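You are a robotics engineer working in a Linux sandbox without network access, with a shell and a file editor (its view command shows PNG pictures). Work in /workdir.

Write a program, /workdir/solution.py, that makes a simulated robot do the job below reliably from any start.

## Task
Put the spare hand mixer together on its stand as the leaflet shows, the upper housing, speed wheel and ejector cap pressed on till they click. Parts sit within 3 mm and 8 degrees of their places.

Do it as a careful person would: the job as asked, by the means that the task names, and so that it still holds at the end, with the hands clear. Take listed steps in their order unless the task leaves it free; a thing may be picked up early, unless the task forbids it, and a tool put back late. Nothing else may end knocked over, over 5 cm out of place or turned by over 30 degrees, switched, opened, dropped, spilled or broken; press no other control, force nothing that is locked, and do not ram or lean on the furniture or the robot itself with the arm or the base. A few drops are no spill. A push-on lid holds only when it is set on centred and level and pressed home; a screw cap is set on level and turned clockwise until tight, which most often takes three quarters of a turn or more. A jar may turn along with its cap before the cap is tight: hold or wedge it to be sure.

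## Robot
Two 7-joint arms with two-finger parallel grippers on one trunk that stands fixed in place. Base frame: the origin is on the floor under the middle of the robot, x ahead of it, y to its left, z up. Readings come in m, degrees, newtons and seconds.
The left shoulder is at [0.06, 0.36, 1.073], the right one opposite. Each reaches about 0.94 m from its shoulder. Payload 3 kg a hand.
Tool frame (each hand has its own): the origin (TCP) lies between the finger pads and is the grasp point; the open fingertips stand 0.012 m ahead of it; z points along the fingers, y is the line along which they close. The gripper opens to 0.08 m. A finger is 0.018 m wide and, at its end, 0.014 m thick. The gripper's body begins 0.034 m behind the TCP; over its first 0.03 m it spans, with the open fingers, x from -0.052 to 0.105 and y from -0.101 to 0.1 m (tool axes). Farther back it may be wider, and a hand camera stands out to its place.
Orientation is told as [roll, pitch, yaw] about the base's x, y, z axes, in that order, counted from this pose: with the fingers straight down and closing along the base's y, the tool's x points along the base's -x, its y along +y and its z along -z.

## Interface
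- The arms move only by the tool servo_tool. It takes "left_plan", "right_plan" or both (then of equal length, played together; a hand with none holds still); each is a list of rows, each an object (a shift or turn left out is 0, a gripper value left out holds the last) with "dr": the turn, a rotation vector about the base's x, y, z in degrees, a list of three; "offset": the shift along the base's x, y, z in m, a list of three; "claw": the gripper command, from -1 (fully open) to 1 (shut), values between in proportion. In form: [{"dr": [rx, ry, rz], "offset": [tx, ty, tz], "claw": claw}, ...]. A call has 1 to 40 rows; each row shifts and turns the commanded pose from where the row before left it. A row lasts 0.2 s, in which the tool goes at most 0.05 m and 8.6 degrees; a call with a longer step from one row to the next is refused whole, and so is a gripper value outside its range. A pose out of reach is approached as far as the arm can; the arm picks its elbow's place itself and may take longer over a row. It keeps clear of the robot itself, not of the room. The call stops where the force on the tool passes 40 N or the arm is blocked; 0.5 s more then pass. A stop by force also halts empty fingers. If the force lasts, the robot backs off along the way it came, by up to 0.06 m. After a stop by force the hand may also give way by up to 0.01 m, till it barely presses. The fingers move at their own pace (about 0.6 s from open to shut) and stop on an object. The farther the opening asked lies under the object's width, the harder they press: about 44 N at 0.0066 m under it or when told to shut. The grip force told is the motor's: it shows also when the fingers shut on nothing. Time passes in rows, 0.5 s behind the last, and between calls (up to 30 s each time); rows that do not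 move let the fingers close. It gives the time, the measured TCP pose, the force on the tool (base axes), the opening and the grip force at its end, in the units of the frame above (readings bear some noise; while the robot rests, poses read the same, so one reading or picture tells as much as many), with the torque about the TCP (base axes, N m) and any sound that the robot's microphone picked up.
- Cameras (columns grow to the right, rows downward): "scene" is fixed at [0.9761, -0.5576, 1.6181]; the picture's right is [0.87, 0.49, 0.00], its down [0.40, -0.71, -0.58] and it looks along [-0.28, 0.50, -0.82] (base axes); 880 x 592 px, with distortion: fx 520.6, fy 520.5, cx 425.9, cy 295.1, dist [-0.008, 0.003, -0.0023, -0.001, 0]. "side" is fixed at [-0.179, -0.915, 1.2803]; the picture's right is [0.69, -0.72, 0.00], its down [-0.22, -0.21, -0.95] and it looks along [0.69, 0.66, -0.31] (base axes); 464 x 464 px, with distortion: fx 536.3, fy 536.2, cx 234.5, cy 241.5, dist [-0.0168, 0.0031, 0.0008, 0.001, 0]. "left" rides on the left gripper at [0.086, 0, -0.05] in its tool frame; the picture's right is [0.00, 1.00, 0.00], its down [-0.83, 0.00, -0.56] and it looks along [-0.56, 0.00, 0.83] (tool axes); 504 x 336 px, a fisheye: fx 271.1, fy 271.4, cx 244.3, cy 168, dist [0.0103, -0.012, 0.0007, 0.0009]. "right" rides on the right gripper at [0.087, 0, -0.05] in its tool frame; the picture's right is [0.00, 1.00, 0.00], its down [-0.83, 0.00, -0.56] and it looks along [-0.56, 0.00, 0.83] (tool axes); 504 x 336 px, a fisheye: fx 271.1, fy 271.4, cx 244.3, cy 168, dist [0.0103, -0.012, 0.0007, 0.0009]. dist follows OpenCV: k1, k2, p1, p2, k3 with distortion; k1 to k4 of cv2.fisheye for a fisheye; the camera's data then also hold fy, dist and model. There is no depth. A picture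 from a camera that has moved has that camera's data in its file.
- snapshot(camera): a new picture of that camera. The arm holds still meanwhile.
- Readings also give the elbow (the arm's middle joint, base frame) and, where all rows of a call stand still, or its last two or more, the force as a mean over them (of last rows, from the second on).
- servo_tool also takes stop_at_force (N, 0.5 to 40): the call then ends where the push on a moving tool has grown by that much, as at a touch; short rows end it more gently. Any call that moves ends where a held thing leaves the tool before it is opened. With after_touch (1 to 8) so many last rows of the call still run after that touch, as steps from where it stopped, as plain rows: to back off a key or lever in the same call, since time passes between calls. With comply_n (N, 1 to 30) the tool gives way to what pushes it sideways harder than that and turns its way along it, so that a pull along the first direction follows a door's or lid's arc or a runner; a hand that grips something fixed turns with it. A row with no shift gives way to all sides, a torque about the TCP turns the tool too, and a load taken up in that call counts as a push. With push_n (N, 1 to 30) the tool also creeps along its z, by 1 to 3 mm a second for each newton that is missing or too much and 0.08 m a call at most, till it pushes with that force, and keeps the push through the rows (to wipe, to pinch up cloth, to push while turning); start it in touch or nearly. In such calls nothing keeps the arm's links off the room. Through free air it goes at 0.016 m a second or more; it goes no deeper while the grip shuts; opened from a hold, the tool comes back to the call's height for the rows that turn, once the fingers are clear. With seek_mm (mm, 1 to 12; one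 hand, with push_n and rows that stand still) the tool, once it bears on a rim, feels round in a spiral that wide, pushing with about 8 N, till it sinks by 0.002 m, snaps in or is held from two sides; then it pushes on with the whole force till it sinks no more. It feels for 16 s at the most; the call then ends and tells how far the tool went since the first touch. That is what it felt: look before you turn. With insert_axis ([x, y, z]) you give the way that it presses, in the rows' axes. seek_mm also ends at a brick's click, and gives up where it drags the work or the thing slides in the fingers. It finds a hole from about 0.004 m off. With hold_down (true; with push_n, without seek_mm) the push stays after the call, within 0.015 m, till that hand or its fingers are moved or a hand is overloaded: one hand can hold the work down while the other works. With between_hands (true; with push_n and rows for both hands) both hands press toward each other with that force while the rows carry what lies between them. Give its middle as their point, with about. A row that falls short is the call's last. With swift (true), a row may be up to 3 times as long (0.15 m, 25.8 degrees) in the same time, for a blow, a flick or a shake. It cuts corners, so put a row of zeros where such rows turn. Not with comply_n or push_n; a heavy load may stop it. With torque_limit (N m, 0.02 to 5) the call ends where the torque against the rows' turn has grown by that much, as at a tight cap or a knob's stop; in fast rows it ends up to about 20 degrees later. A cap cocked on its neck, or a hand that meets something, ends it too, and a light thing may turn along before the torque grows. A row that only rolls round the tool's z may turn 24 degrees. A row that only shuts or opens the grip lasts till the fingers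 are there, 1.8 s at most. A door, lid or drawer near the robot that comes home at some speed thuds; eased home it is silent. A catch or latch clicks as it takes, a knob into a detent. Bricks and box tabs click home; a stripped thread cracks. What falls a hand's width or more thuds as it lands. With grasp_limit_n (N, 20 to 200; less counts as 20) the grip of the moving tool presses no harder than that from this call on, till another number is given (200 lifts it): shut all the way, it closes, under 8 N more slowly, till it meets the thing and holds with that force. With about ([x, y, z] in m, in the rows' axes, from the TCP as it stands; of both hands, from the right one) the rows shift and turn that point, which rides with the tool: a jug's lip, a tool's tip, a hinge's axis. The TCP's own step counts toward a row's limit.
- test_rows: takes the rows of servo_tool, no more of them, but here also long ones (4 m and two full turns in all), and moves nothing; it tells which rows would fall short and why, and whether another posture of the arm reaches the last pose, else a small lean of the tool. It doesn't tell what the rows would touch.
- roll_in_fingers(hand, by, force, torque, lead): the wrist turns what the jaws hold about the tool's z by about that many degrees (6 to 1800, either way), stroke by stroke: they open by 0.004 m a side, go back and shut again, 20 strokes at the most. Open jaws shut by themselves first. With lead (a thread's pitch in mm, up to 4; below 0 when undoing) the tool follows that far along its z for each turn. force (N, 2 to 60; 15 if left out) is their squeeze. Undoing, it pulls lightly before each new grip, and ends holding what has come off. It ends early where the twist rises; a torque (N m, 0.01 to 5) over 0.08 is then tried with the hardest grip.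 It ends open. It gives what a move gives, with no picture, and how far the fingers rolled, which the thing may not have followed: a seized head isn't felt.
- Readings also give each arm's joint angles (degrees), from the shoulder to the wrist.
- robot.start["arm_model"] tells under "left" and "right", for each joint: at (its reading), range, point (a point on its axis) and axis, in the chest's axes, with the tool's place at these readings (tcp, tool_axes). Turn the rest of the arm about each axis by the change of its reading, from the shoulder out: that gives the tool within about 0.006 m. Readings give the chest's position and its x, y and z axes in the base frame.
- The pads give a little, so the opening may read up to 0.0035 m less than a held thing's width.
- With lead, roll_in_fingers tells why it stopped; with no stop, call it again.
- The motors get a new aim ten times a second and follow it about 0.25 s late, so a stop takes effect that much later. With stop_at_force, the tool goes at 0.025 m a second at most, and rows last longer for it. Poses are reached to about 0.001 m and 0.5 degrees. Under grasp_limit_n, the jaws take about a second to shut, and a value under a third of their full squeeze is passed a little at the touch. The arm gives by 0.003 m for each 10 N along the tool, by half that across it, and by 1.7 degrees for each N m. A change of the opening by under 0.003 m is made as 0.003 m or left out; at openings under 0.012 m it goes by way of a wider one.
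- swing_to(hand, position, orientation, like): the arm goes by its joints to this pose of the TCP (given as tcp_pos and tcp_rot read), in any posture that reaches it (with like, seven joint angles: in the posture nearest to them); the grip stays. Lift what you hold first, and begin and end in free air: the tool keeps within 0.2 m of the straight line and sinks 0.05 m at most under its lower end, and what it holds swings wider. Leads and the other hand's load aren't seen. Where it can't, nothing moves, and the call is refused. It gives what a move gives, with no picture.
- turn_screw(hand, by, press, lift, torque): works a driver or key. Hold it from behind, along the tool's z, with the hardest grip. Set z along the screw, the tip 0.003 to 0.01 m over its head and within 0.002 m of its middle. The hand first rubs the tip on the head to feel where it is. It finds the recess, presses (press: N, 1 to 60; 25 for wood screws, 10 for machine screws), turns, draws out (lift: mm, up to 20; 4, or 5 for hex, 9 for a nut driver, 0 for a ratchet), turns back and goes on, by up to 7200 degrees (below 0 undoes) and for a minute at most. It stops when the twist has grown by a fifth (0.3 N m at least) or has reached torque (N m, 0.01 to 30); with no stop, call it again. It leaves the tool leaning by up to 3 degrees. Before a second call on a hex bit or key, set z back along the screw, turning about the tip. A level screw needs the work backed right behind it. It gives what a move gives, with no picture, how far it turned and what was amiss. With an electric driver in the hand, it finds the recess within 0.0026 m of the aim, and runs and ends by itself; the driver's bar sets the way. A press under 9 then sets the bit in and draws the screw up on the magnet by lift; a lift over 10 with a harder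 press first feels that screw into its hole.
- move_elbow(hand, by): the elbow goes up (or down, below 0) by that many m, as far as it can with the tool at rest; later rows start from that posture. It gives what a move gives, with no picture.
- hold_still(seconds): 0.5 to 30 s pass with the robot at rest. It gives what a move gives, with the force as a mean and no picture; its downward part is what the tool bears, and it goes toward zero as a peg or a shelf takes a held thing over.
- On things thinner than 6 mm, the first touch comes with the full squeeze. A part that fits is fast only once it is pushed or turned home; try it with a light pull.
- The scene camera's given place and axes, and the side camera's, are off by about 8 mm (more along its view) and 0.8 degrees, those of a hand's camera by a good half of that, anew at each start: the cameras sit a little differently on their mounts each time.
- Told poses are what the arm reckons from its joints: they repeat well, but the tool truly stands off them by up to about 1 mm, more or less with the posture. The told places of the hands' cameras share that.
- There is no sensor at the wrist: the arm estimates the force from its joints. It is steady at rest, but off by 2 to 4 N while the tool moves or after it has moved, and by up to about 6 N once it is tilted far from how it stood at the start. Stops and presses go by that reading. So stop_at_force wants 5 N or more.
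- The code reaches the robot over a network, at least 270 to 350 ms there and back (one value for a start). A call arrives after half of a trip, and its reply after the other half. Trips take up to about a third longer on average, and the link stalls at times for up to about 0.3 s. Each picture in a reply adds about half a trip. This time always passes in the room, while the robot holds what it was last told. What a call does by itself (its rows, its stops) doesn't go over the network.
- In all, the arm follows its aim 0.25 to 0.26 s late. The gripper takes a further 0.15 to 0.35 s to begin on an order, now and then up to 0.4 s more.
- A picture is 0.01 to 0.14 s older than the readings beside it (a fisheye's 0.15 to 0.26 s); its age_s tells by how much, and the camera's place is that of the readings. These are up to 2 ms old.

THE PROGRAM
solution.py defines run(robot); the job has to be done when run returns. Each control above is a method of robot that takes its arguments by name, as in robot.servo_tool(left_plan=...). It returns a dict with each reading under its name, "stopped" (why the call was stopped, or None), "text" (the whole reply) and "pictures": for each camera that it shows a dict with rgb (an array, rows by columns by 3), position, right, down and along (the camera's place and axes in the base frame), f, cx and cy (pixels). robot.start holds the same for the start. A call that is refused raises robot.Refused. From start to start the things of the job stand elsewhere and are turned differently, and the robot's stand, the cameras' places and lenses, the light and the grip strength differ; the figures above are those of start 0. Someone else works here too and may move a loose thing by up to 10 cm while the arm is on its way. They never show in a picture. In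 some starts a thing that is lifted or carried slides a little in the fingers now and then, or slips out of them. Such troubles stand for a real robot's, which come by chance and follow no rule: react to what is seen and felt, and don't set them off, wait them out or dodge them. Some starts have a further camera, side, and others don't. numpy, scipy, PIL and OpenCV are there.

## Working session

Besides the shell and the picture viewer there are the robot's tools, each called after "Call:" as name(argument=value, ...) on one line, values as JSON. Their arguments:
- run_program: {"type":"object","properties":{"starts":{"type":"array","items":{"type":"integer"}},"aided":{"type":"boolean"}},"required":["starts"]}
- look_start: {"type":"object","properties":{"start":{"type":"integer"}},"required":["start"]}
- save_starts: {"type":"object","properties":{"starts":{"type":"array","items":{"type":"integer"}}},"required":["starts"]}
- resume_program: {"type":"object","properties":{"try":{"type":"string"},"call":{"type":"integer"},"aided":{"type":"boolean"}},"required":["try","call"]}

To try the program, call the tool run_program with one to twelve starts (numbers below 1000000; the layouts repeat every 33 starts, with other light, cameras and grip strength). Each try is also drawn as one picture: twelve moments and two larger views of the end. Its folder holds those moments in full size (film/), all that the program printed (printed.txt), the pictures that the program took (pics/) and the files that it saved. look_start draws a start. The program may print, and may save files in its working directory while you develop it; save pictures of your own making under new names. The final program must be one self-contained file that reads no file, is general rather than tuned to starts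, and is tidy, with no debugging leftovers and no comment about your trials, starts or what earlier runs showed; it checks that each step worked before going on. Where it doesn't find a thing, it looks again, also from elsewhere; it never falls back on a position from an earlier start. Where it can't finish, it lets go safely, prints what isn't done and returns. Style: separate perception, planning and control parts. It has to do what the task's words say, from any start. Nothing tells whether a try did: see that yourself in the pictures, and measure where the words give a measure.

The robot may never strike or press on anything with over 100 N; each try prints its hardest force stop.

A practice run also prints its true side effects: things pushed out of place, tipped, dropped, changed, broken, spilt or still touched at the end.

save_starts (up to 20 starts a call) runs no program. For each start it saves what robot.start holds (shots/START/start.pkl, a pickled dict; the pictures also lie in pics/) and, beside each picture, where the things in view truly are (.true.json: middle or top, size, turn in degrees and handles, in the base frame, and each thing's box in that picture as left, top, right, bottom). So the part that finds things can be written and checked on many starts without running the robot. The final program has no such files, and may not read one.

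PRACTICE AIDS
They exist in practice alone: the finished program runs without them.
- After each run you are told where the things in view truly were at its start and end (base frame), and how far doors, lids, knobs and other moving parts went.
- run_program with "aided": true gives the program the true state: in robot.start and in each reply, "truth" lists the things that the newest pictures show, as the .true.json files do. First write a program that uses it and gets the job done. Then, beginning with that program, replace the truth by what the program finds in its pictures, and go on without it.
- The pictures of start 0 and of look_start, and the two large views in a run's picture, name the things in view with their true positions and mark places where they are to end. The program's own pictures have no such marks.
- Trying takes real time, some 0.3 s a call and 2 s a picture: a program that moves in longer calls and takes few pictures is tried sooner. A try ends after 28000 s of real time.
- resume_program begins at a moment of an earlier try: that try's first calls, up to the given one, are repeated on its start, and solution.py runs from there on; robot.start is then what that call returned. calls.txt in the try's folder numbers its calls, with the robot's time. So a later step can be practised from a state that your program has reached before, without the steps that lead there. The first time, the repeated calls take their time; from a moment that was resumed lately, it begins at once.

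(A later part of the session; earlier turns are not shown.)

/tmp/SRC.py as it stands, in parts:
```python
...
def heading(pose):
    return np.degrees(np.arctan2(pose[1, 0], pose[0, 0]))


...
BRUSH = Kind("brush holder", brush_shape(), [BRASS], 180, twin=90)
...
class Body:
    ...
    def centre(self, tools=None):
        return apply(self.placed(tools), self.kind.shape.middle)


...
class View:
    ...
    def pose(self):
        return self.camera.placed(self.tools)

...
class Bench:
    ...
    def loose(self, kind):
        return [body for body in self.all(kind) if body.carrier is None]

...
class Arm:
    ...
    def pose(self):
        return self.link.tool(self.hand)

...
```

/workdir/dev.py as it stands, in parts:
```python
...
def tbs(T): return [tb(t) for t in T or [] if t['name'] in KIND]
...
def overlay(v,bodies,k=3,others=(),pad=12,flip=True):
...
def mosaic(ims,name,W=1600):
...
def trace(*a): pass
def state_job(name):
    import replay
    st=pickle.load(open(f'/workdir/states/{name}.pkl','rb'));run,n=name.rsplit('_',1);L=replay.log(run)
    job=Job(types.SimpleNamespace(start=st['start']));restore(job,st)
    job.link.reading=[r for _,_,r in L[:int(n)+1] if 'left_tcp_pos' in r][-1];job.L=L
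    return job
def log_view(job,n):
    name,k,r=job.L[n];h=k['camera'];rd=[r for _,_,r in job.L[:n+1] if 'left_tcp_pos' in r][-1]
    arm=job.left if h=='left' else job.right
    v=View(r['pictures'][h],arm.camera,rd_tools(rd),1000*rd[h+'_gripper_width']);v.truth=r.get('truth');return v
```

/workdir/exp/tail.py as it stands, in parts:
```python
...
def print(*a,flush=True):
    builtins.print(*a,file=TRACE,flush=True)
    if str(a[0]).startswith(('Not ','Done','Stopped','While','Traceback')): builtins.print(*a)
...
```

```bash
cd /workdir && ls -la --time-style=full-iso runs/021_start2 runs/021_start5 solution.py | cut -c30-; ls runs/021_start2/pics | wc -l; df -h /workdir | tail -1; du -sh runs
```

```text
92 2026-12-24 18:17:04.854992228 +0000 solution.py



 4096 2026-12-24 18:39:16.140846016 +0000 .
 4096 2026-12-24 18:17:57.288903448 +0000 ..
 7223 1970-01-01 00:00:00.000000000 +0000 calls.txt
 4096 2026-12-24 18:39:16.104846018 +0000 film
15401 1970-01-01 00:00:00.000000000 +0000 film.png
19587 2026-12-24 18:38:47.736868472 +0000 log.pkl
 4096 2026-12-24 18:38:42.564258056 +0000 pics
   30 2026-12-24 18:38:47.736868472 +0000 printed.txt
08492 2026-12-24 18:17:57.295634996 +0000 solution.py
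11702 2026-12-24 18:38:47.736868472 +0000 trace.txt



 4096 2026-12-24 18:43:27.248834739 +0000 .
 4096 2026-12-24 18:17:57.288903448 +0000 ..
 8627 1970-01-01 00:00:00.000000000 +0000 calls.txt
 4096 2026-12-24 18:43:27.136834744 +0000 film
51058 1970-01-01 00:00:00.000000000 +0000 film.png
03774 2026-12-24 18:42:53.564836252 +0000 log.pkl
 4096 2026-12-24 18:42:47.460836526 +0000 pics
   30 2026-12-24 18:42:53.568836252 +0000 printed.txt
08492 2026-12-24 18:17:56.770404845 +0000 solution.py
14433 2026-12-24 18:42:53.568836252 +0000 trace.txt
140
/dev/vda        252G  2.8G   79G   4% /
1.2G	runs
```

View /workdir/runs/021_start5/film.png

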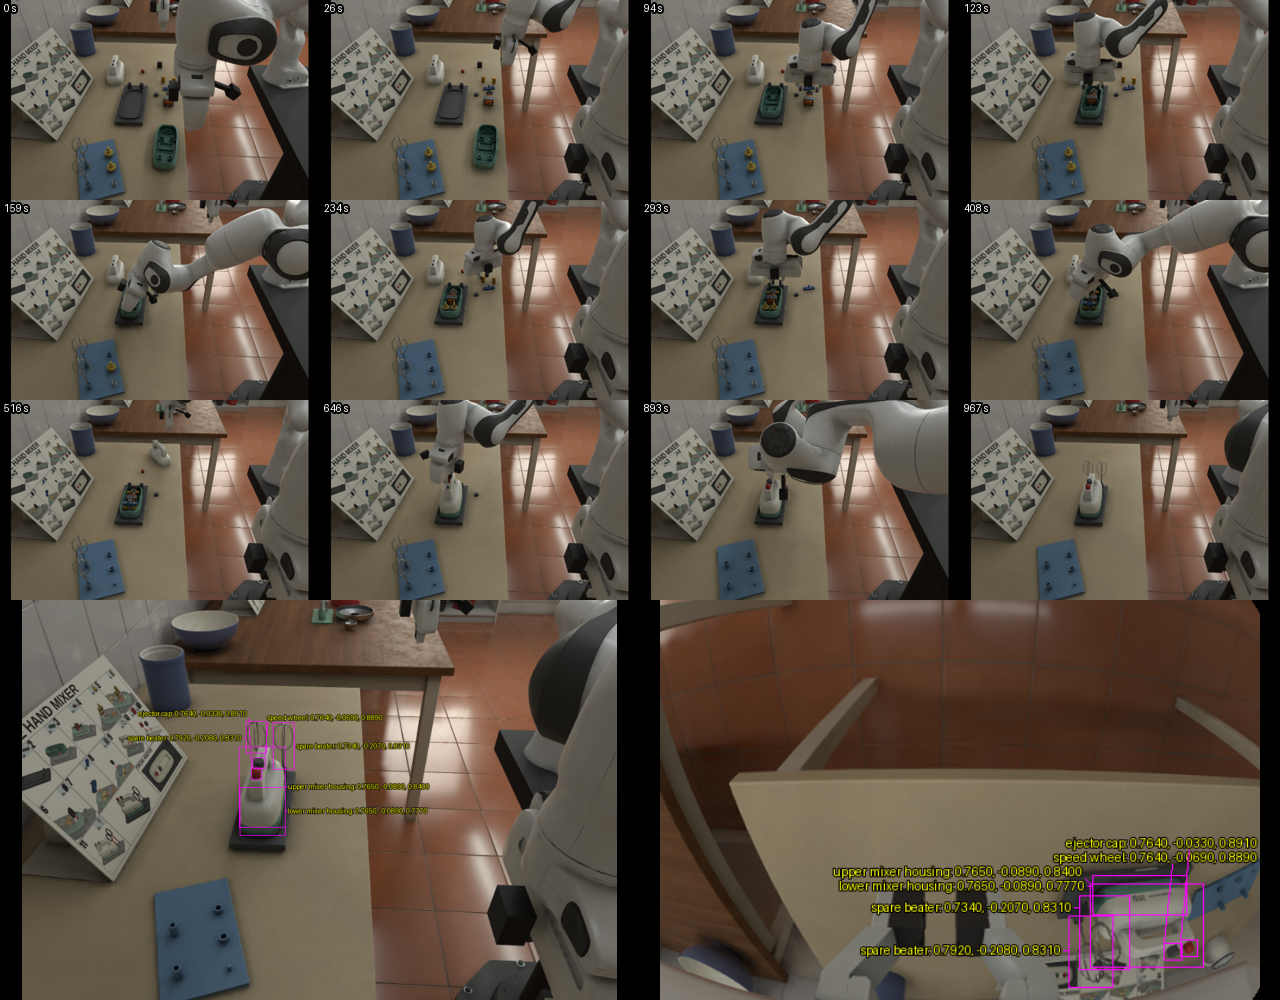

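```bash
cd /workdir && ps aux --sort=-%cpu | head -5 | cut -c1-150; uptime; ls -l --time-style=+%T runs/021_start2/pics/*.png | awk '{print $6,$7}' | sed 's/runs.*pics.//' | awk 'NR%3==1' | tr '\n' ' '; echo; ls -l --time-style=+%T runs/016_start5/pics/*.png | awk '{print $6,$7}' | sed 's/runs.*pics.//' | awk 'NR%6==1' | tr '\n' ' '; sed -n 1,30p runs/021_start2/calls.txt | cut -c1-100
```

```text
USER       PID %CPU %MEM    VSZ   RSS TTY      STAT START   TIME COMMAND
root      1373  0.5  0.0      0     0 ?        I    14:29   1:24 [kdamond.0]
root         1  0.4  0.3  66252 13524 ?        S<Ll 14:02   1:17 /process_api --firecracker-init --addr 0.0.0.0:2024 --max-ws-buffer-size 32768 --bloc
root      5055  0.1  0.0      0     0 ?        I    18:43   0:00 [kworker/0:0-virtio_vsock]
 18:44:16 up  4:42,  0 users,  load average: 0.04, 0.01, 0.06
00:00:00 000_left.png 00:00:00 000_side.png 00:00:00 010_right.png 00:00:00 020_left.png 00:00:00 041_left.png 00:00:00 055_right.png 00:00:00 077_left.png 00:00:00 095_left.png 00:00:00 112_left.png 00:00:00 124_right.png 00:00:00 140_right.png 00:00:00 155_right.png 00:00:00 173_right.png 00:00:00 183_right.png 00:00:00 202_left.png 00:00:00 221_right.png 00:00:00 233_right.png 00:00:00 249_right.png 00:00:00 270_right.png 00:00:00 291_right.png 00:00:00 303_left.png 00:00:00 331_right.png 00:00:00 347_right.png 00:00:00 370_right.png 
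00:00:00 000_left.png 00:00:00 010_right.png 00:00:00 036_right.png 00:00:00 064_left.png 00:00:00 098_left.png 00:00:00 124_right.png 00:00:00 152_right.png 00:00:00 178_left.png 00:00:00 202_right.png 1 4.5 s servo_tool
2 4.7 s snapshot
3 8.5 s servo_tool
4 8.8 s snapshot
5 14.9 s servo_tool
6 20.9 s servo_tool
7 21.2 s snapshot
8 26.6 s servo_tool
9 26.8 s snapshot
10 30.6 s servo_tool
11 30.9 s snapshot
12 57.3 s servo_tool
13 63.7 s servo_tool
14 64.0 s snapshot
15 66.7 s servo_tool
16 68.1 s servo_tool
17 70.3 s servo_tool
18 71.7 s servo_tool
19 71.9 s snapshot
20 74.3 s servo_tool
21 80.8 s servo_tool
22 81.0 s snapshot
23 82.9 s servo_tool
24 84.7 s servo_tool
25 86.1 s servo_tool
26 87.5 s servo_tool
27 89.9 s servo_tool
28 90.9 s servo_tool
29 93.1 s servo_tool
30 95.3 s servo_tool
```

Call:
run_program(starts=[105,112,122,123,102,107], aided=true)

```text
start 105: the program ran to its end; ended at 925 s after 369 calls; force stops 0; side effects: none; picture: runs/022_start105/film.png
truly, at the start (base frame, m): lower mixer housing middle [0.648, 0.217, 0.757], turned -73.0 degrees; worm wheel middle [0.823, 0.248, 0.77], turned -100.0 degrees; brush holder middle [0.633, -0.258, 0.758], turned -104.0 degrees; spare beater middle [0.907, 0.28, 0.819], turned -100.0 degrees; worm wheel middle [0.813, 0.189, 0.77], turned -100.0 degrees; brush holder middle [0.62, -0.29, 0.758], turned -124.0 degrees; spare beater middle [0.893, 0.201, 0.819], turned -100.0 degrees; mixer motor middle [0.65, -0.067, 0.758], turned -78.0 degrees; speed switch middle [0.718, -0.434, 0.759], turned -74.0 degrees; ejector yoke middle [0.628, -0.175, 0.752], turned -69.0 degrees; ejector spring middle [0.832, 0.302, 0.756], turned -100.0 degrees; upper mixer housing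 middle [0.811, -0.386, 0.791], turned -87.0 degrees; speed wheel middle [0.661, -0.323, 0.747], turned -109.0 degrees; ejector cap middle [0.73, -0.332, 0.749], turned -120.0 degrees; mixer stand middle [0.764, -0.106, 0.763], turned -90.0 degrees; drying board middle [0.858, 0.217, 0.756], turned -100.0 degrees
truly, at the end (base frame, m): lower mixer housing middle [0.765, -0.09, 0.777], turned -90.0 degrees; worm wheel middle [0.748, -0.04, 0.788], turned -104.0 degrees; brush holder middle [0.784, -0.123, 0.782], turned -91.0 degrees; spare beater middle [0.736, -0.205, 0.831], turned -177.0 degrees; worm wheel middle [0.783, -0.04, 0.788], turned -66.0 degrees; brush holder middle [0.745, -0.123, 0.782], turned -90.0 degrees; spare beater middle [0.792, -0.211, 0.831], turned -175.0 degrees; mixer motor middle [0.765, -0.087, 0.782], turned -90.0 degrees; speed switch middle [0.765, -0.163, 0.783], turned 91.0 degrees; ejector yoke middle [0.766, -0.039, 0.81], turned 90.0 degrees; upper mixer housing middle [0.765, -0.09, 0.84], turned -90.0 degrees; speed wheel middle [0.765, -0.07, 0.889], turned -21.0 degrees; ejector cap middle [0.765, -0.034, 0.891], turned 39.0 degrees
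Done: the mixer is assembled.

start 112: the program ran to its end; ended at 870 s after 338 calls; force stops 0; side effects: none; picture: runs/022_start112/film.png
truly, at the start (base frame, m): lower mixer housing middle [0.656, 0.22, 0.757], turned -108.0 degrees; worm wheel middle [0.808, 0.26, 0.77], turned -95.0 degrees; brush holder middle [0.671, -0.28, 0.758], turned -87.0 degrees; spare beater middle [0.889, 0.299, 0.819], turned -95.0 degrees; worm wheel middle [0.803, 0.201, 0.77], turned -95.0 degrees; brush holder middle [0.721, -0.352, 0.758], turned -59.0 degrees; spare beater middle [0.882, 0.219, 0.819], turned -95.0 degrees; mixer motor middle [0.615, -0.049, 0.758], turned -75.0 degrees; speed switch middle [0.632, -0.464, 0.759], turned -59.0 degrees; ejector yoke middle [0.618, -0.264, 0.752], turned -69.0 degrees; ejector spring middle [0.813, 0.315, 0.756], turned -95.0 degrees; upper mixer housing middle [0.795, -0.346, 0.791], turned -91.0 degrees; speed wheel middle [0.637, -0.326, 0.747], turned -89.0 degrees; ejector cap middle [0.713, -0.427, 0.749], turned -104.0 degrees; drying board middle [0.846, 0.232, 0.756], turned -95.0 degrees; mixer stand middle [0.764, -0.106, 0.763], turned -90.0 degrees
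truly, at the end (base frame, m): lower mixer housing middle [0.764, -0.09, 0.777], turned -90.0 degrees; worm wheel middle [0.747, -0.04, 0.788], turned -72.0 degrees; brush holder middle [0.784, -0.123, 0.782], turned -90.0 degrees; spare beater middle [0.792, -0.208, 0.831], turned -177.0 degrees; worm wheel middle [0.781, -0.04, 0.788], turned -100.0 degrees; brush holder middle [0.745, -0.124, 0.782], turned 90.0 degrees; spare beater middle [0.737, -0.208, 0.831], turned -177.0 degrees; mixer motor middle [0.765, -0.086, 0.782], turned -90.0 degrees; speed switch middle [0.765, -0.164, 0.783], turned -90.0 degrees; ejector yoke middle [0.764, -0.04, 0.81], turned 92.0 degrees; upper mixer housing middle [0.764, -0.09, 0.84], turned -90.0 degrees; speed wheel middle [0.764, -0.07, 0.889], turned 5.0 degrees; ejector cap middle [0.764, -0.034, 0.891], turned 62.0 degrees
Done: the mixer is assembled.

start 122: the program ran to its end; ended at 933 s after 377 calls; force stops 0; side effects: none; picture: runs/022_start122/film.png
truly, at the start (base frame, m): lower mixer housing middle [0.704, 0.206, 0.757], turned -98.0 degrees; worm wheel middle [0.82, 0.255, 0.77], turned -89.0 degrees; brush holder middle [0.733, -0.274, 0.758], turned -76.0 degrees; spare beater middle [0.897, 0.3, 0.819], turned -89.0 degrees; worm wheel middle [0.821, 0.195, 0.77], turned -89.0 degrees; brush holder middle [0.682, -0.354, 0.758], turned -117.0 degrees; spare beater middle [0.898, 0.22, 0.819], turned -89.0 degrees; mixer motor middle [0.625, -0.077, 0.758], turned -96.0 degrees; speed switch middle [0.711, -0.473, 0.759], turned -66.0 degrees; ejector yoke middle [0.626, -0.212, 0.752], turned -61.0 degrees; ejector spring middle [0.82, 0.31, 0.756], turned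 -89.0 degrees; upper mixer housing middle [0.827, -0.418, 0.791], turned -114.0 degrees; speed wheel middle [0.68, -0.295, 0.747], turned -117.0 degrees; ejector cap middle [0.696, -0.432, 0.749], turned -64.0 degrees; mixer stand middle [0.764, -0.106, 0.763], turned -90.0 degrees; drying board middle [0.861, 0.23, 0.756], turned -89.0 degrees
truly, at the end (base frame, m): lower mixer housing middle [0.765, -0.089, 0.777], turned -90.0 degrees; worm wheel middle [0.782, -0.039, 0.788], turned -100.0 degrees; brush holder middle [0.745, -0.123, 0.782], turned -90.0 degrees; spare beater middle [0.734, -0.206, 0.831], turned 180.0 degrees; worm wheel middle [0.747, -0.039, 0.788], turned -88.0 degrees; brush holder middle [0.784, -0.123, 0.782], turned -90.0 degrees; spare beater middle [0.789, -0.207, 0.831], turned -177.0 degrees; mixer motor middle [0.765, -0.086, 0.782], turned -90.0 degrees; speed switch middle [0.765, -0.163, 0.783], turned 90.0 degrees; ejector yoke middle [0.764, -0.038, 0.81], turned 90.0 degrees; upper mixer housing middle [0.765, -0.089, 0.84], turned -90.0 degrees; speed wheel middle [0.765, -0.069, 0.889], turned -38.0 degrees; ejector cap middle [0.765, -0.033, 0.891], turned 103.0 degrees
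Done: the mixer is assembled.

start 123: the program ran to its end; ended at 999 s after 363 calls; force stops 0; side effects: none; picture: runs/022_start123/film.png
truly, at the start (base frame, m): lower mixer housing middle [0.612, 0.173, 0.757], turned -85.0 degrees; worm wheel middle [0.789, 0.218, 0.77], turned -65.0 degrees; brush holder middle [0.729, -0.355, 0.758], turned -96.0 degrees; spare beater middle [0.84, 0.291, 0.819], turned -65.0 degrees; worm wheel middle [0.814, 0.164, 0.77], turned -65.0 degrees; brush holder middle [0.65, -0.376, 0.758], turned -62.0 degrees; spare beater middle [0.874, 0.219, 0.819], turned -65.0 degrees; mixer motor middle [0.59, -0.067, 0.758], turned -89.0 degrees; speed switch middle [0.645, -0.33, 0.759], turned -73.0 degrees; ejector yoke middle [0.645, -0.227, 0.752], turned -129.0 degrees; ejector spring middle [0.766, 0.268, 0.756], turned -65.0 degrees; upper mixer housing middle [0.824, -0.384, 0.791], turned -85.0 degrees; speed wheel middle [0.687, -0.313, 0.747], turned -89.0 degrees; ejector cap middle [0.743, -0.439, 0.749], turned -128.0 degrees; drying board middle [0.836, 0.212, 0.756], turned -65.0 degrees; mixer stand middle [0.764, -0.106, 0.763], turned -90.0 degrees
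truly, at the end (base frame, m): lower mixer housing middle [0.765, -0.091, 0.777], turned -90.0 degrees; worm wheel middle [0.748, -0.041, 0.788], turned -97.0 degrees; brush holder middle [0.745, -0.124, 0.782], turned 90.0 degrees; spare beater middle [0.838, 0.291, 0.819], turned -65.0 degrees; worm wheel middle [0.783, -0.041, 0.788], turned -52.0 degrees; brush holder middle [0.784, -0.125, 0.782], turned -90.0 degrees; spare beater middle [0.874, 0.219, 0.819], turned -65.0 degrees; mixer motor middle [0.765, -0.088, 0.782], turned -90.0 degrees; speed switch middle [0.764, -0.165, 0.783], turned -90.0 degrees; ejector yoke middle [0.766, -0.04, 0.81], turned -90.0 degrees; ejector spring middle [0.741, 0.172, 0.746], turned 4.0 degrees; upper mixer housing middle [0.824, -0.384, 0.791], turned -85.0 degrees; speed wheel middle [0.687, -0.313, 0.747], turned -89.0 degrees; ejector cap middle [0.743, -0.439, 0.749], turned -128.0 degrees
Stopped: the ejector spring could not be put in place.
Not done: ejector spring, upper housing, ejector cap, speed wheel, beater, beater.

start 102: the program ran to its end; ended at 708 s after 204 calls; force stops 0; side effects: none; picture: runs/022_start102/film.png
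truly, at the start (base frame, m): lower mixer housing middle [0.617, 0.131, 0.757], turned -96.0 degrees; worm wheel middle [0.775, 0.224, 0.77], turned -79.0 degrees; brush holder middle [0.69, -0.262, 0.758], turned -72.0 degrees; spare beater middle [0.842, 0.283, 0.819], turned -79.0 degrees; worm wheel middle [0.787, 0.165, 0.77], turned -79.0 degrees; brush holder middle [0.657, -0.278, 0.758], turned -58.0 degrees; spare beater middle [0.858, 0.204, 0.819], turned -79.0 degrees; mixer motor middle [0.63, -0.129, 0.758], turned -72.0 degrees; speed switch middle [0.599, -0.354, 0.759], turned -55.0 degrees; ejector yoke middle [0.603, -0.229, 0.752], turned -106.0 degrees; ejector spring middle [0.765, 0.278, 0.756], turned -79.0 degrees; upper mixer housing middle [0.865, -0.358, 0.791], turned -92.0 degrees; speed wheel middle [0.709, -0.343, 0.747], turned -75.0 degrees; ejector cap middle [0.774, -0.42, 0.749], turned -62.0 degrees; drying board middle [0.819, 0.207, 0.756], turned -79.0 degrees; mixer stand middle [0.764, -0.106, 0.763], turned -90.0 degrees
truly, at the end (base frame, m): lower mixer housing middle [0.765, -0.089, 0.777], turned -90.0 degrees; worm wheel middle [0.782, -0.039, 0.788], turned -108.0 degrees; brush holder middle [0.69, -0.262, 0.758], turned -72.0 degrees; spare beater middle [0.842, 0.283, 0.819], turned -79.0 degrees; worm wheel middle [0.748, -0.039, 0.788], turned -90.0 degrees; brush holder middle [0.657, -0.278, 0.758], turned -58.0 degrees; spare beater middle [0.858, 0.204, 0.819], turned -79.0 degrees; mixer motor middle [0.764, -0.086, 0.782], turned -90.0 degrees; speed switch middle [0.599, -0.354, 0.759], turned -55.0 degrees; ejector yoke middle [0.603, -0.229, 0.752], turned -106.0 degrees; ejector spring middle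 [0.765, 0.278, 0.756], turned -79.0 degrees; upper mixer housing middle [0.865, -0.358, 0.791], turned -92.0 degrees; speed wheel middle [0.709, -0.343, 0.747], turned -75.0 degrees; ejector cap middle [0.774, -0.42, 0.749], turned -62.0 degrees
Stopped: the brush holder is not to be found.
Not done: brush holder, brush holder, speed switch, ejector yoke, ejector spring, upper housing, ejector cap, speed wheel, beater, beater.

start 107: the program ran to its end; ended at 956 s after 386 calls; force stops 0; side effects: none; picture: runs/022_start107/film.png
truly, at the start (base frame, m): lower mixer housing middle [0.657, 0.186, 0.757], turned -94.0 degrees; worm wheel middle [0.76, 0.231, 0.77], turned -92.0 degrees; brush holder middle [0.669, -0.315, 0.758], turned -124.0 degrees; spare beater middle [0.839, 0.273, 0.819], turned -92.0 degrees; worm wheel middle [0.758, 0.171, 0.77], turned -92.0 degrees; brush holder middle [0.6, -0.396, 0.758], turned -64.0 degrees; spare beater middle [0.836, 0.193, 0.819], turned -92.0 degrees; mixer motor middle [0.628, -0.109, 0.758], turned -96.0 degrees; speed switch middle [0.639, -0.481, 0.759], turned -114.0 degrees; ejector yoke middle [0.646, -0.231, 0.752], turned -122.0 degrees; ejector spring middle [0.762, 0.286, 0.756], turned -92.0 degrees; upper mixer housing middle [0.881, -0.367, 0.791], turned -104.0 degrees; speed wheel middle [0.72, -0.327, 0.747], turned -59.0 degrees; ejector cap middle [0.789, -0.269, 0.749], turned -67.0 degrees; mixer stand middle [0.764, -0.106, 0.763], turned -90.0 degrees; drying board middle [0.799, 0.205, 0.756], turned -92.0 degrees
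truly, at the end (base frame, m): lower mixer housing middle [0.765, -0.09, 0.777], turned -90.0 degrees; worm wheel middle [0.748, -0.039, 0.788], turned -79.0 degrees; brush holder middle [0.745, -0.123, 0.782], turned -90.0 degrees; spare beater middle [0.736, -0.208, 0.831], turned -179.0 degrees; worm wheel middle [0.783, -0.04, 0.788], turned -118.0 degrees; brush holder middle [0.784, -0.123, 0.782], turned -90.0 degrees; spare beater middle [0.79, -0.209, 0.831], turned -178.0 degrees; mixer motor middle [0.765, -0.086, 0.782], turned -90.0 degrees; speed switch middle [0.765, -0.164, 0.783], turned -90.0 degrees; ejector yoke middle [0.765, -0.039, 0.81], turned -90.0 degrees; upper mixer housing middle [0.765, -0.09, 0.84], turned -90.0 degrees; speed wheel middle [0.765, -0.07, 0.889], turned 0.0 degrees; ejector cap middle [0.765, -0.034, 0.891], turned -80.0 degrees
Done: the mixer is assembled.
```

```bash
cd /workdir; cat > sb.sh <<'E'
#!/bin/bash
# brief: setbacks etc. of runs
for d in "$@"; do echo "--- $d"; grep -h "Setback\|STOP\|NOT FOUND\|retrieve\|put down\|TEST\|thud\|Trace\|Error\|not there" runs/$d/trace.txt | cut -c1-170; awk '/==/{if(n>2)printf "%s:%d ",k,n; n=0;k=$3$4} / down \[/{n++} END{print ""}' runs/$d/trace.txt; done
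E
chmod +x sb.sh; ./sb.sh 022_start{105,112,122,107}; for s in 123 102; do echo "=== $s"; grep -n "" runs/022_start$s/trace.txt | grep -v "at part\|parent\|mount" | cut -d: -f2- | cut -c1-170 | awk -v s=$s '(s==123 && /== ejector spring/){p=1} (s==102 && /== brush/){p=1} p' | head -70; done; head -5 runs/022_start102/trace.txt
```

```text
--- 022_start105
[127] put down 10.65 0.00 [ 645. -480.  740.] 0.00 [ 0.  0. -1.]
[145] retrieve [ 647. -482.  749.] [(0.68, 1), (0.44, 7), (0.43, 179), (0.22, 2), (0.19, 11)] err[ 1.  -0.1  0.4] yaw2 lean0/0
[366] retrieve [ 738.6 -208.3  830.8] [(0.49, 1), (0.37, 1), (0.31, 3), (0.24, 134), (0.23, 130)] err[ 1.6 -1.2  0.1] yaw-2 lean1/2
ejectorcap:4 beater667.20:4 
--- 022_start112
[111] put down 12.01 0.00 [ 720. -530.  740.] 0.00 [-0.   0.4 -0.9]
[129] retrieve [ 719. -530.  764.] [(0.69, 179), (0.69, 1), (0.69, 179), (0.69, 1), (0.69, 179)] err[-0.3 -1.7  0. ] yaw4 lean0/0

--- 022_start122
[134] put down 11.58 0.00 [ 645. -530.  740.] 0.00 [-0.  0. -1.]
[152] retrieve [ 647. -530.  752.] [(0.65, 178), (0.6, 2), (0.6, 3), (0.59, 3), (0.39, 178)] err[-0.5  0.   0.4] yaw-1 lean0/0
ejectoryoke:4 ejectorspring:3 ejectorcap:5 speedwheel:4 
--- 022_start107
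[220] put down 5.49 0.00 [ 670. -530.  740.] 0.00 [ 0.2 -0.3 -1. ]
[238] retrieve [ 662. -530.  782.] [(0.6, 0), (0.43, 1), (0.41, 2), (0.37, 2), (0.22, 7)] err[-0.3 -0.1  0.5] yaw0 lean0/0
wormwheel:4 ejectorspring:8 ejectorcap:5 speedwheel:3 
=== 123
[182] == ejector spring 441.80
[182] plan left 3.18 (13, 0.45, 'seat', 15.0) [ 0.3  0.  -1. ] [[ 0.3  0.  -1. ]
 [ 0.   0.  17. ]]
[186] pre [0.52] err[ 1.8 -0.1 -0.1] yaw0 lean0/0 [-0.   0.3 -0.   0.  -0.   0. ]
[190] gripped 12.10 13 [ 0.3 -0.  -0.3 -0.   0.3  0. ]
[191]   taken 0.50 [-2.7  0.1  0.3  0.   0.  -0. ] err[ 4.5 -0.4 -0.8] yaw0 lean0/0
    [193] STOP stopped in row 11 (left hand): the held thing left the tool; the commanded pose is now the measured one
    [193] heard: thud
Setback: the ejector spring has slipped out.
[194] == ejector spring 477.60
[200] traces [768.8 159.5] [[739.8 181.5 749. ]
 [916.8 196.5 746. ]
 [877.8 292.5 743. ]
 [844.8 334.5 749. ]]
[206] retrieve [739.8 181.5 749. ] [(0.51, 4), (0.44, 13), (0.42, 164)] err[ 2.7 -2.   1.9] yaw0 lean0/90
[206] plan left 1.00 (13, 0.45, 'seat', 15.0) [ 0.3  0.1 -1. ] [[ 0.3  0.  -1. ]
 [ 0.   0.  17. ]]
[208] pre [0.49] err[-0.  -1.6  1.9] yaw0 lean0/90 [-2.7  0.4  0.  -0.  -0.   0. ]
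Setback: the fingers shut to 15.7 mm on the ejector spring, not 13.0 mm.
[213] == ejector spring 537.70
[219] traces [739.  181.4] [[737.  179.4 752. ]
 [881.  284.4 743. ]
 [932.  140.4 752. ]
 [908.  209.4 749. ]]
[225] retrieve [737.  179.4 752. ] [(0.53, 11), (0.49, 72), (0.49, 107), (0.46, 6), (0.45, 166)] err[ 0.2 -0.6  1. ] yaw0 lean11/90
[225] plan left 1.00 (13, 0.45, 'seat', 15.0) [-0.1 -0.  -1. ] [[ 0.3  0.  -1. ]
 [ 0.   0.  17. ]]
[228] pre [0.53] err[3.9 1.1 1. ] yaw0 lean11/90 [ 3.8  1.6 -0.  -0.  -0.  -5. ]
Setback: the fingers shut to 19.1 mm on the ejector spring, not 13.0 mm.
[233] == ejector spring 603.90
[239] traces [742.9 183.1] [[743.  178.1 746. ]
 [923.  196.1 743. ]
 [878.  289.1 743. ]
 [932.  148.1 752. ]]
[246] retrieve [743.  178.1 746. ] [(0.51, 2), (0.49, 173), (0.48, 157), (0.47, 8), (0.47, 22)] err[-0.   0.3  1.9] yaw0 lean0/90
[246] plan left 1.00 (13, 0.45, 'seat', 15.0) [ 0.3  0.  -1. ] [[ 0.3  0.  -1. ]
 [ 0.   0.  17. ]]
[248] pre [0.53] err[ 0.4 -1.4  1.9] yaw0 lean0/90 [ 0.4 -1.7 -0.  -0.   0.  -0. ]
Setback: the fingers shut to 15.7 mm on the ejector spring, not 13.0 mm.
[253] == ejector spring 670.10
[259] traces [741.4 178.6] [[740.  179.6 749. ]
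 [920.  200.6 743. ]
 [881.  284.6 743. ]
 [935.  137.6 749. ]]
[265] retrieve [740.  179.6 749. ] [(0.48, 10), (0.48, 67), (0.46, 110), (0.44, 19), (0.42, 149)] err[ 2.3 -1.1  1.9] yaw0 lean0/90
[265] plan left 1.00 (13, 0.45, 'seat', 15.0) [ 0.3  0.  -1. ] [[ 0.3  0.  -1. ]
 [ 0.   0.  17. ]]
[267] pre [0.52] err[ 7.6 -1.9  1.9] yaw0 lean0/90 [ 5.2 -0.8 -0.   0.  -0.  -0. ]
Setback: the fingers shut to 15.6 mm on the ejector spring, not 13.0 mm.
[272] == ejector spring 730.00
[278] traces [748.6 177.1] [[740.6 175.1 749. ]
 [920.6 199.1 743. ]
 [881.6 286.1 743. ]
 [926.6 163.1 752. ]]
[285] retrieve [740.6 175.1 749. ] [(0.49, 3), (0.44, 15), (0.43, 163), (0.43, 33), (0.43, 148)] err[-3.4 -1.9  1.9] yaw0 lean0/90
[285] plan left 1.00 (13, 0.45, 'seat', 15.0) [ 0.3 -0.  -1. ] [[ 0.3  0.  -1. ]
 [ 0.   0.  17. ]]
[287] pre [0.42] err[ 3.7 -1.4  1.9] yaw0 lean0/90 [ 7.   0.5 -0.  -0.   0.  -0. ]
[287] plan left 1.00 (13, 0.45, 'seat', 15.0) [ 0.3 -0.  -1. ] [[ 0.3  0.  -1. ]
 [ 0.   0.  17. ]]
[289] pre [0.56] err[-2.8 -0.6  1.9] yaw0 lean0/90 [-6.4  0.8 -0.  -0.  -0.   0. ]
Setback: the fingers shut to 15.7 mm on the ejector spring, not 13.0 mm.
[294] == ejector spring 792.50
[300] traces [737.2 175.4] [[740.  173.4 746. ]
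 [881.  287.4 743. ]
 [920.  203.4 743. ]
 [932.  149.4 752. ]]
[306] retrieve [740.  173.4 746. ] [(0.5, 5), (0.43, 19), (0.43, 162), (0.42, 112), (0.41, 76)] err[-2.  -0.5  1.9] yaw0 lean0/90
[306] plan left 1.00 (13, 0.45, 'seat', 15.0) [ 0.3 -0.  -1. ] [[ 0.3  0.  -1. ]
 [ 0.   0.  17. ]]
=== 102
[87] == brush holder 203.60
[87] plan right 9.71 (14, 0.65, 'seat', 15.0) [-0.1  0.2 -1. ] [[ 0.3  0.  -1. ]
 [ 2.5  0.  38.5]]
[90] pre [0.81, 0.51] err[-0.9  2.7 -0. ] yaw1 lean0/0 [-1.4  3.1 -0.   0.   0.  -0.4]
Setback: the fingers met something over the brush holder.
[93] == brush holder 229.70
[100] traces [ 656.1 -275.3] []
[106] traces [ 673.8 -245. ] []
[112] traces [ 673.8 -535. ] []
[116] traces [ 931.2 -245. ] [[ 779.2 -106.   779. ]
 [ 752.2  -97.   773. ]
 [ 785.2  -88.   758. ]
 [ 755.2  -52.   794. ]]
[122] retrieve [ 779.2 -106.   779. ] [(0.08, 29), (0.07, 25), (0.03, 27), (0.03, 29), (0.03, 27)] None
[128] retrieve [752.2 -97.  773. ] [(0.08, 32), (np.float64(0.08), 148), (0.08, 32), (0.08, 146), (np.float64(0.07), 146)] None
[135] retrieve [785.2 -88.  758. ] [(0.13, 157), (np.float64(0.1), 27), (np.float64(0.1), 20), (np.float64(0.09), 29), (0.07, 159)] None
[142] traces [673.8  45. ] [[ 758.  -71.  779.]
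 [ 755. -119.  785.]
 [ 797.  -83.  761.]]
[149] retrieve [758. -71. 779.] [(np.float64(0.06), 168), (0.06, 39), (0.04, 140), (0.03, 144), (0.03, 40)] None
[155] retrieve [ 755. -119.  785.] [(np.float64(0.09), 147), (0.08, 155), (0.07, 152), (0.05, 27), (0.05, 153)] None
[161] retrieve [797. -83. 761.] [(np.float64(0.09), 155), (np.float64(0.07), 154), (np.float64(0.06), 151), (np.float64(0.05), 27), (np.float64(0.04), 28)] None
[165] traces [ 931.2 -535. ] []
[170] traces [931.2  45. ] [[ 752.2  -65.   791. ]
 [ 773.2  -71.   779. ]
 [ 770.2  -89.   746. ]
 [ 746.2 -122.   746. ]]
[177] retrieve [752.2 -65.  791. ] [(0.11, 145), (0.11, 143), (0.09, 36), (0.09, 36), (0.09, 139)] None
[183] retrieve [773.2 -71.  779. ] [(0.1, 43), (0.09, 41), (0.08, 147), (np.float64(0.07), 143), (0.07, 159)] None
[189] retrieve [770.2 -89.  746. ] [(np.float64(0.0), 93), (np.float64(0.0), 93), (np.float64(0.0), 88), (np.float64(0.0), 88), (np.float64(0.0), 95)] None
[196] traces [673.8 335. ] []
[203] traces [931.2 335. ] []
Stopped: the brush holder is not to be found.
Not done: brush holder, brush holder, speed switch, ejector yoke, ejector spring, upper housing, ejector cap, speed wheel, beater, beater.
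[0] mount 0.95
[0] mount 0.95
[11] level 740.00 [array([ 82.4,  -1.9, -54.7]), array([ 86.7,  -3.4, -54.5])]
[11] leaflet [(0.5, 0), (np.float64(0.14), 0)]
[11] == lower housing 29.10
```

```bash
cd /workdir && export OMP_NUM_THREADS=1 OPENBLAS_NUM_THREADS=1; cat replay.py; grep -A8 "== brush" runs/022_start102/trace.txt | head -12| cut -c1-170; grep "pre \|confirm" runs/022_start102/trace.txt | cut -c1-150; cat tools_v.py | head -40
```

```text
"""replay a logged run offline with its own solution.py; returns (namespace, job) at call n"""
import pickle,sys,io,contextlib,os,numpy as np
class Stop(BaseException): pass
def log(run):
    f=open(f'/workdir/runs/{run}/log.pkl','rb');L=[]
    while True:
        try: L.append(pickle.load(f))
        except EOFError: return L
class Fake:
    class Refused(Exception): pass
    def __init__(s,L,n): s.L=L;s.start=L[0][2];s.i=0;s.n=n
    def __getattr__(s,name):
        def call(**k):
            if s.i>=min(s.n,len(s.L)-1): raise Stop
            s.i+=1;assert s.L[s.i][0]==name,(s.i,name,s.L[s.i][0]);return s.L[s.i][2]
        return call
def replay(run,n=10**6,quiet=True,src=None):
    ns={'__name__':'sol'};src=src or f'/workdir/runs/{run}/solution.py';exec(compile(open(src).read(),src,'exec'),ns)
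    jobs=[];init=ns['Job'].__init__
    def hook(s,*a): jobs.append(s);init(s,*a)
    ns['Job'].clear_away=lambda s:None
    ns['Job'].__init__=hook;cwd=os.getcwd();os.chdir('/tmp')
    ns['open']=lambda name,mode='r':open('/dev/null' if 'w' in mode else name,mode)
    try:
        with contextlib.redirect_stdout(io.StringIO() if quiet else sys.stdout): ns['run'](Fake(log(run),n))
    except Stop: pass
    except Exception as e: print('replay ended by',repr(e))
    os.chdir(cwd);return ns,jobs[0]
def export(ns,job):
    B=job.bench.bodies;B=[b for b in B if b.kind.name!='hand']
    st=dict(level=job.bench.level,reading=dict(job.link.reading),start={k:v for k,v in job.link.robot.start.items()},
      bodies=[(b.kind.name,b.pose,B.index(b.carrier) if b.carrier in B else b.carrier,b.height,b.strayed) if b.carrier in B or not hasattr(b.carrier,'pose') else (b.kind.name,b.placed(),None,None,False) for b in B],seated={ns['STEPS'].index(k):B.index(b) for k,b in job.seated.items()},missing=[(b.kind.name,b.pose) for b in job.bench.missing],
      arms=[dict(told=a.camera.told,pose=a.camera.pose,tint=a.camera.table_tint,load=B.index(a.load) if a.load else None,grasp=tuple(a.grasp) if a.grasp else None) for a in job.arms.values()])
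    return st
if __name__=='__main__':
    run,n=sys.argv[1],int(sys.argv[2]);ns,job=replay(run,n);os.makedirs('/workdir/states',exist_ok=True)
    pickle.dump(export(ns,job),open(f'/workdir/states/{run}_{n}.pkl','wb'));print('saved',len(job.seated),[a.load and a.load.kind.name for a in job.arms.values()])
[87] == brush holder 203.60
[87] plan right 9.71 (14, 0.65, 'seat', 15.0) [-0.1  0.2 -1. ] [[ 0.3  0.  -1. ]
 [ 2.5  0.  38.5]]
[90] pre [0.81, 0.51] err[-0.9  2.7 -0. ] yaw1 lean0/0 [-1.4  3.1 -0.   0.   0.  -0.4]
[92] at part 11.80 [ 2.7 -2.3 11.3  0.1 -0.4 -0.2]
Setback: the fingers met something over the brush holder.
[93] == brush holder 229.70
[100] traces [ 656.1 -275.3] []
[106] traces [ 673.8 -245. ] []
[112] traces [ 673.8 -535. ] []
[116] traces [ 931.2 -245. ] [[ 779.2 -106.   779. ]
 [ 752.2  -97.   773. ]
[13] pre [0.48, 0.43] err[-0.3  1.3 -0.2] yaw0 lean0/0 [-1.3  1.7 -0.   0.1  0.  -0. ]
[30]   confirm lower housing 0.60 [-0.5  0.3 -0.6  0.1  0.3 -0.1] err[-0.5  2.4 -0.8] yaw-0 lean0/0
[32] pre [0.65, 0.45] err[-0.9  2.8 -0.1] yaw-0 lean0/0 [-1.7  3.1 -0.1  0.  -0.   0.3]
[48]   confirm motor 0.57 [-0.2 -0.  -0.5  0.6  0.5 -0.5] err[ 0.5  3.  -0.7] yaw-1 lean1/0
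[51] pre [0.74] err[ 1.5 -0.4 -0.2] yaw0 lean0/0 [-0.1  1.1  0.   0.1 -0.1 -0. ]
[68]   confirm worm wheel 0.77 [-0.1  0.4  0.2 -0.1 -0.3 89.9] err[ 1.2 -0.7 -0.1] yaw0 lean0/0
[70] pre [0.74] err[ 0.5 -0.7 -0.2] yaw0 lean0/0 [-1.   0.6  0.  -0.  -0.   0. ]
[87]   confirm worm wheel 0.69 [ 0.1 -0.2  0.4 -0.1  0.2 89.9] err[-0.1 -1.   0.2] yaw0 lean0/0
[90] pre [0.81, 0.51] err[-0.9  2.7 -0. ] yaw1 lean0/0 [-1.4  3.1 -0.   0.   0.  -0.4]
import cv2,numpy as np,pickle,json
def load(s): return pickle.load(open(f'/workdir/shots/{s}/start.pkl','rb'))
def save(name,rgb): cv2.imwrite(f'/workdir/view/{name}.png',np.ascontiguousarray(rgb[...,::-1]))
def up(a,k): return cv2.resize(a,None,fx=k,fy=k,interpolation=cv2.INTER_CUBIC)
import glob
def truth(s):
    out=[]
    for f in glob.glob(f'/workdir/shots/{s}/pics/*.true.json'):
        for t in json.load(open(f))['things']:
            if not any(o['name']==t['name'] and o['centre']==t['centre'] for o in out): out.append(t)
    return out
def bright(a,g=1.0):
    a=a.astype(float); a=a/np.percentile(a,99.5); return (np.clip(a,0,1)**g*255).astype(np.uint8)
def sheet(P,name,k=2,crop=None,cols=3,flip=True,g=0.8):
    ims=[]
    for p in P:
        a=p['rgb']
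        if crop: w,h=crop; a=a[168-h:168+h,244-w:244+w]
        if flip: a=a[::-1,::-1]
        a=up(bright(a,g),k); cv2.putText(a,str(p.get('i',''))+' '+p.get('tag',''),(5,20),0,0.6,(255,255,0),2); ims.append(a)
    while len(ims)%cols: ims.append(ims[0]*0)
    save(name,np.vstack([np.hstack(ims[i:i+cols]) for i in range(0,len(ims),cols)]))
def pics(run):
    P=pickle.load(open(glob.glob(f'/workdir/runs/{run}*/pics.pkl')[0],'rb'))
    for i,p in enumerate(P): p['i']=i
    return P
```

```bash
cd /workdir && export OMP_NUM_THREADS=1 OPENBLAS_NUM_THREADS=1; for r in 021_start5 022_start102 022_start107 022_start122 022_start123 022_start105 022_start112 021_start2; do echo $r; grep "pre \|level" runs/$r/trace.txt | sed 's/.*err//; s/yaw.*//' | tr '\n' ' ' | cut -c1-420; echo; done; (python replay.py 022_start102 90 & python replay.py 022_start123 206; wait)
```

```text
021_start5
[11] level 740.00 [array([ 88.4,  -4.5, -49. ]), array([ 88. ,   3.7, -56.5])] [-0.3 -0.9 -0.2]  [-1.1 -0.1 -0.1]  [ 1.9 -0.8 -0.2]  [ 1.3 -0.2 -0.2]  [-1.5 -1.6  0. ]  [-0.8 -0.8 -0. ]  [-1.3 -0.6  0.4]  [-0.2 -0.4  0. ]  [ 0.  -1.8 -0.1]  [-0.9 -0.5  0.5]  [ 0.8 -1.7  0.5]  [ 0.3 -0.3 -0.2]  [ 0.5 -0.  -0.2]  [-0.4 -2.9 -0.2]  [ 1.6  0.8 -0.1]  

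022_start102
[11] level 740.00 [array([ 82.4,  -1.9, -54.7]), array([ 86.7,  -3.4, -54.5])] [-0.3  1.3 -0.2]  [-0.9  2.8 -0.1]  [ 1.5 -0.4 -0.2]  [ 0.5 -0.7 -0.2]  [-0.9  2.7 -0. ]  

022_start107
[11] level 740.00 [array([ 85.5,  -0.1, -45.2]), array([ 84.4,   1.2, -47.3])] [ 0.4  1.  -0.2]  [-0.2  1.2 -0.1]  [ 2.8  1.2 -0.2]  [ 1.7  0.2 -0.2]  [-0.3  1.7 -0. ]  [ 0.2  0.8 -0. ]  [0.5 2.1 0.4]  [ 0.  -0.5  0. ]  [ 0.6  0.2 -0.1]  [0.9 1.2 0.5]  [ 0.1 -0.1  0.6]  [ 1.1  1.7 -0.2]  [ 0.8  0.3 -0.2]  [ 1.9  0.4 -0.1]  [ 1.6  0.9 -0.1]  

022_start122
[11] level 740.00 [array([ 85.7,  -1.6, -42.4]), array([ 91.1,  -0.3, -53.1])] [ 0.1  0.1 -0.3]  [-0.1  2.  -0.1]  [ 2.2  0.3 -0.2]  [ 1.6 -0.2 -0.2]  [ 0.3  1.8 -0. ]  [-1.5  2.1  0. ]  [0.9 0.9 0.4]  [0.8 0.  0.4]  [0.5 1.3 0. ]  [ 1.2 -0.2 -0.1]  [0.2 2.5 0.6]  [ 1.2  0.5 -0.2]  [ 0.7  0.5 -0.3]  [ 2.1  0.6 -0.1]  [ 2.2  0.7 -0.1]  

022_start123
[11] level 740.00 [array([ 89.3,  -4.3, -47.1]), array([ 85.1,  -1.3, -55. ])] [ 1.   0.  -0.3]  [ 0.3 -0.9 -0.1]  [ 3.1 -0.5 -0.2]  [ 1.5  0.7 -0.2]  [ 0.5 -0.7  0. ]  [ 0.2 -0.4 -0. ]  [-0.2 -0.4 -0. ]  [-0.1 -0.1  0.4]  [ 0.8 -0.4 -0. ]  [ 1.8 -0.1 -0.1]  [-0.  -1.6  1.9]  [3.9 1.1 1. ]  [ 0.4 -1.4  1.9]  [ 7.6 -1.9  1.9]  [ 3.7 -1.4  1.9]  [-2.8 -0.6  1.9]  [-2.5 -0.5  1.9]  [10.  -2.5  1.9]  [ 0.7 -3.   1.9]  [-

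022_start105
[11] level 740.00 [array([ 89.2,   1. , -54.1]), array([ 81.5,  -3.5, -48.5])] [ 0.8 -0.9 -0.2]  [ 0.5 -0.4 -0. ]  [ 0.7 -1.6 -0.2]  [-0.3 -0.3 -0.2]  [ 1.4 -0.8 -0. ]  [ 0.8 -0.9 -0. ]  [1.3 0.1 0.4]  [1.2 0.  0.4]  [ 1.6 -0.3  0.1]  [-0.1 -0.4 -0.1]  [ 0.4 -1.   0.5]  [ 1.2 -0.  -0.2]  [ 1.8 -0.2 -0.2]  [ 1.1 -0.7 -0.2]  [ 0.7 -0.8 -0.2]  

022_start112
[11] level 740.00 [array([ 91.9,  -0.1, -48.9]), array([ 81.3,  -1.1, -50.1])] [ 0.5 -1.1 -0.4]  [-0.5 -1.4 -0.1]  [ 2.9  1.1 -0.2]  [ 1.4 -0.6 -0.2]  [-0.5 -1.5 -0. ]  [-0.2 -2.2 -0. ]  [ 0.3 -1.8  0. ]  [-1.5 -1.7  0.4]  [ 0.3 -1.4  0. ]  [ 0.5 -0.6 -0.1]  [-1.5 -1.1  0.4]  [-0.  -1.2 -0.2]  [ 0.4 -1.4 -0.3]  [ 3.1  0.9 -0.2]  [ 3.4  0.  -0.2]  

021_start2
[11] level 740.00 [array([ 84.7,   1.7, -42.2]), array([ 81.7,  -0.5, -48.1])] [ 1.  -1.3 -0.2]  [ 1.1  0.6 -0.1]  [ 0.  -0.8 -0.2]  [ 1.1  0.6 -0.2]  [ 1.5 -0.2 -0. ]  [ 1.5 -0.1 -0. ]  [1.6 0.9 0.4]  [0.4 1.2 0. ]  [ 0.7  0.3 -0.1]  [1.  0.6 0.5]  [ 0.3 -0.8 -0.2]  [ 0.9  0.6 -0.3]  [ 1.   0.6 -0.1]  [ 0.5  0.2 -0.1]  

saved 4 [None, None]
saved 8 [None, None]
```

```bash
cd /workdir && export OMP_NUM_THREADS=1 OPENBLAS_NUM_THREADS=1; sed -n 5,28p runs/022_start102/trace.txt | cut -c1-170; cat > t7.py <<'E'
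from dev import *
job=state_job('022_start102_90');B=job.bench
v=log_view(job,90)
T=tbs(v.truth)
print([(b.kind.name,b.centre().round(1),round(heading(b.pose))) for b in B.bodies if b.kind is BRUSH]);print([(t['name'],t['centre'],t['yaw']) for t in v.truth if 'brush' in t['name']])
print(job.right.pose.round(2),job.L[92][2]['right_tcp_pos'],job.L[92][2]['right_contact_force'],job.L[92][2]['stopped'])
mosaic([overlay(v,B.loose(BRUSH)+v.fingers,4,pad=30),overlay(log_view(job,96),B.loose(BRUSH),4,pad=40),overlay(log_view(job,98),B.loose(BRUSH),4,pad=40)],'a')
print([ (i,n) for i,(n,k,r) in enumerate(job.L[90:101],90)])
E
python t7.py
```

```text
[11] == lower housing 29.10
[11] plan right 0.00 (6.5, 0.0, 'seat', 15.0) [ 0.  0. -1.] [[  0.   0.  -1.]
 [ -5. -38.  30.]]
[13] pre [0.48, 0.43] err[-0.3  1.3 -0.2] yaw0 lean0/0 [-1.3  1.7 -0.   0.1  0.  -0. ]
[15] at part 0.02 [ 0.1 -0.1  0.   0.1 -0.3  0.2]
[16] gripped 5.90 6.50 [-0.1 -0.   0.1 -0.   0.1  0. ]
[17]   taken 0.48 [-0.2  0.  -0.2  0.   0.5  0.2] err[-0.2  0.9 -1.2] yaw-0 lean1/1
[20]   in hand 0.50 [-0.  -0.   0.3  0.2  0.3  0.1] err[-0.6  1.3 -0.5] yaw-0 lean0/1
[20] parent [0.32] err[0.1 1.2 0.3] yaw-0 lean0/0
[26] down [0. 0.] 0.29 [ 0.4 -0.1  0.3  0.5  0.1 -0.3] [0.6, -1.1, 3.5]
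[30]   confirm lower housing 0.60 [-0.5  0.3 -0.6  0.1  0.3 -0.1] err[-0.5  2.4 -0.8] yaw-0 lean0/0
[30] == motor 85.30
[30] plan right 3.94 (44, 0.0, 'seat', 15.0) [-0. -0. -1.] [[ 0.  0. -1.]
 [ 0.  0. 38.]]
[32] pre [0.65, 0.45] err[-0.9  2.8 -0.1] yaw-0 lean0/0 [-1.7  3.1 -0.1  0.  -0.   0.3]
[34] at part 0.62 [0.5 0.2 0.6 0.1 0.2 0.1]
[35] gripped 43.70 44 [0.3 0.  0.3 0.  0.2 0. ]
[36]   taken 0.64 [ 1.7  0.  -0.3  0.1  0.4  0.1] err[-0.1  1.4 -0.4] yaw0 lean0/0
[39]   in hand 0.58 [-0.1  0.  -0.1 -0.  -0.5 -0.1] err[ 0.1  1.4 -0.5] yaw-0 lean1/1
[39] parent [0.58] err[-0.5  2.6 -0.4] yaw-0 lean0/0
[44] down [0. 0.] 3.90 [ 0.1  0.   3.9 -0.1 -0.  -0.3] [0.2, 1.4, -0.9]
[48]   confirm motor 0.57 [-0.2 -0.  -0.5  0.6  0.5 -0.5] err[ 0.5  3.  -0.7] yaw-1 lean1/0
[48] == worm wheel 119.00
[48] plan left 4.24 (13, 1.8, 'seat', 15.0) [ 0.4  0.2 -0.9] [[ 0.5  0.  -0.9]
[('brush holder', array([ 656.1, -275.3,  758. ]), 123), ('brush holder', array([ 690.4, -262.5,  758. ]), 108)]
[('brush holder', [0.69, -0.262, 0.758], -72.0), ('brush holder', [0.657, -0.278, 0.758], -58.0)]
[[   0.54   -0.83   -0.15  662.3 ]
 [  -0.8    -0.56    0.21 -285.5 ]
 [  -0.26    0.01   -0.97  822.1 ]
 [   0.      0.      0.      1.  ]] [0.6574, -0.2755, 0.7898] [-0.8, -0.4, 2.1] stopped in row 5 (right hand): the force on the tool changed by as much as was asked; the commanded pose now lies on the row's line, as far along as the tool got
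[(90, 'snapshot'), (91, 'servo_tool'), (92, 'servo_tool'), (93, 'servo_tool'), (94, 'servo_tool'), (95, 'servo_tool'), (96, 'snapshot'), (97, 'servo_tool'), (98, 'snapshot'), (99, 'servo_tool'), (100, 'snapshot')]
```

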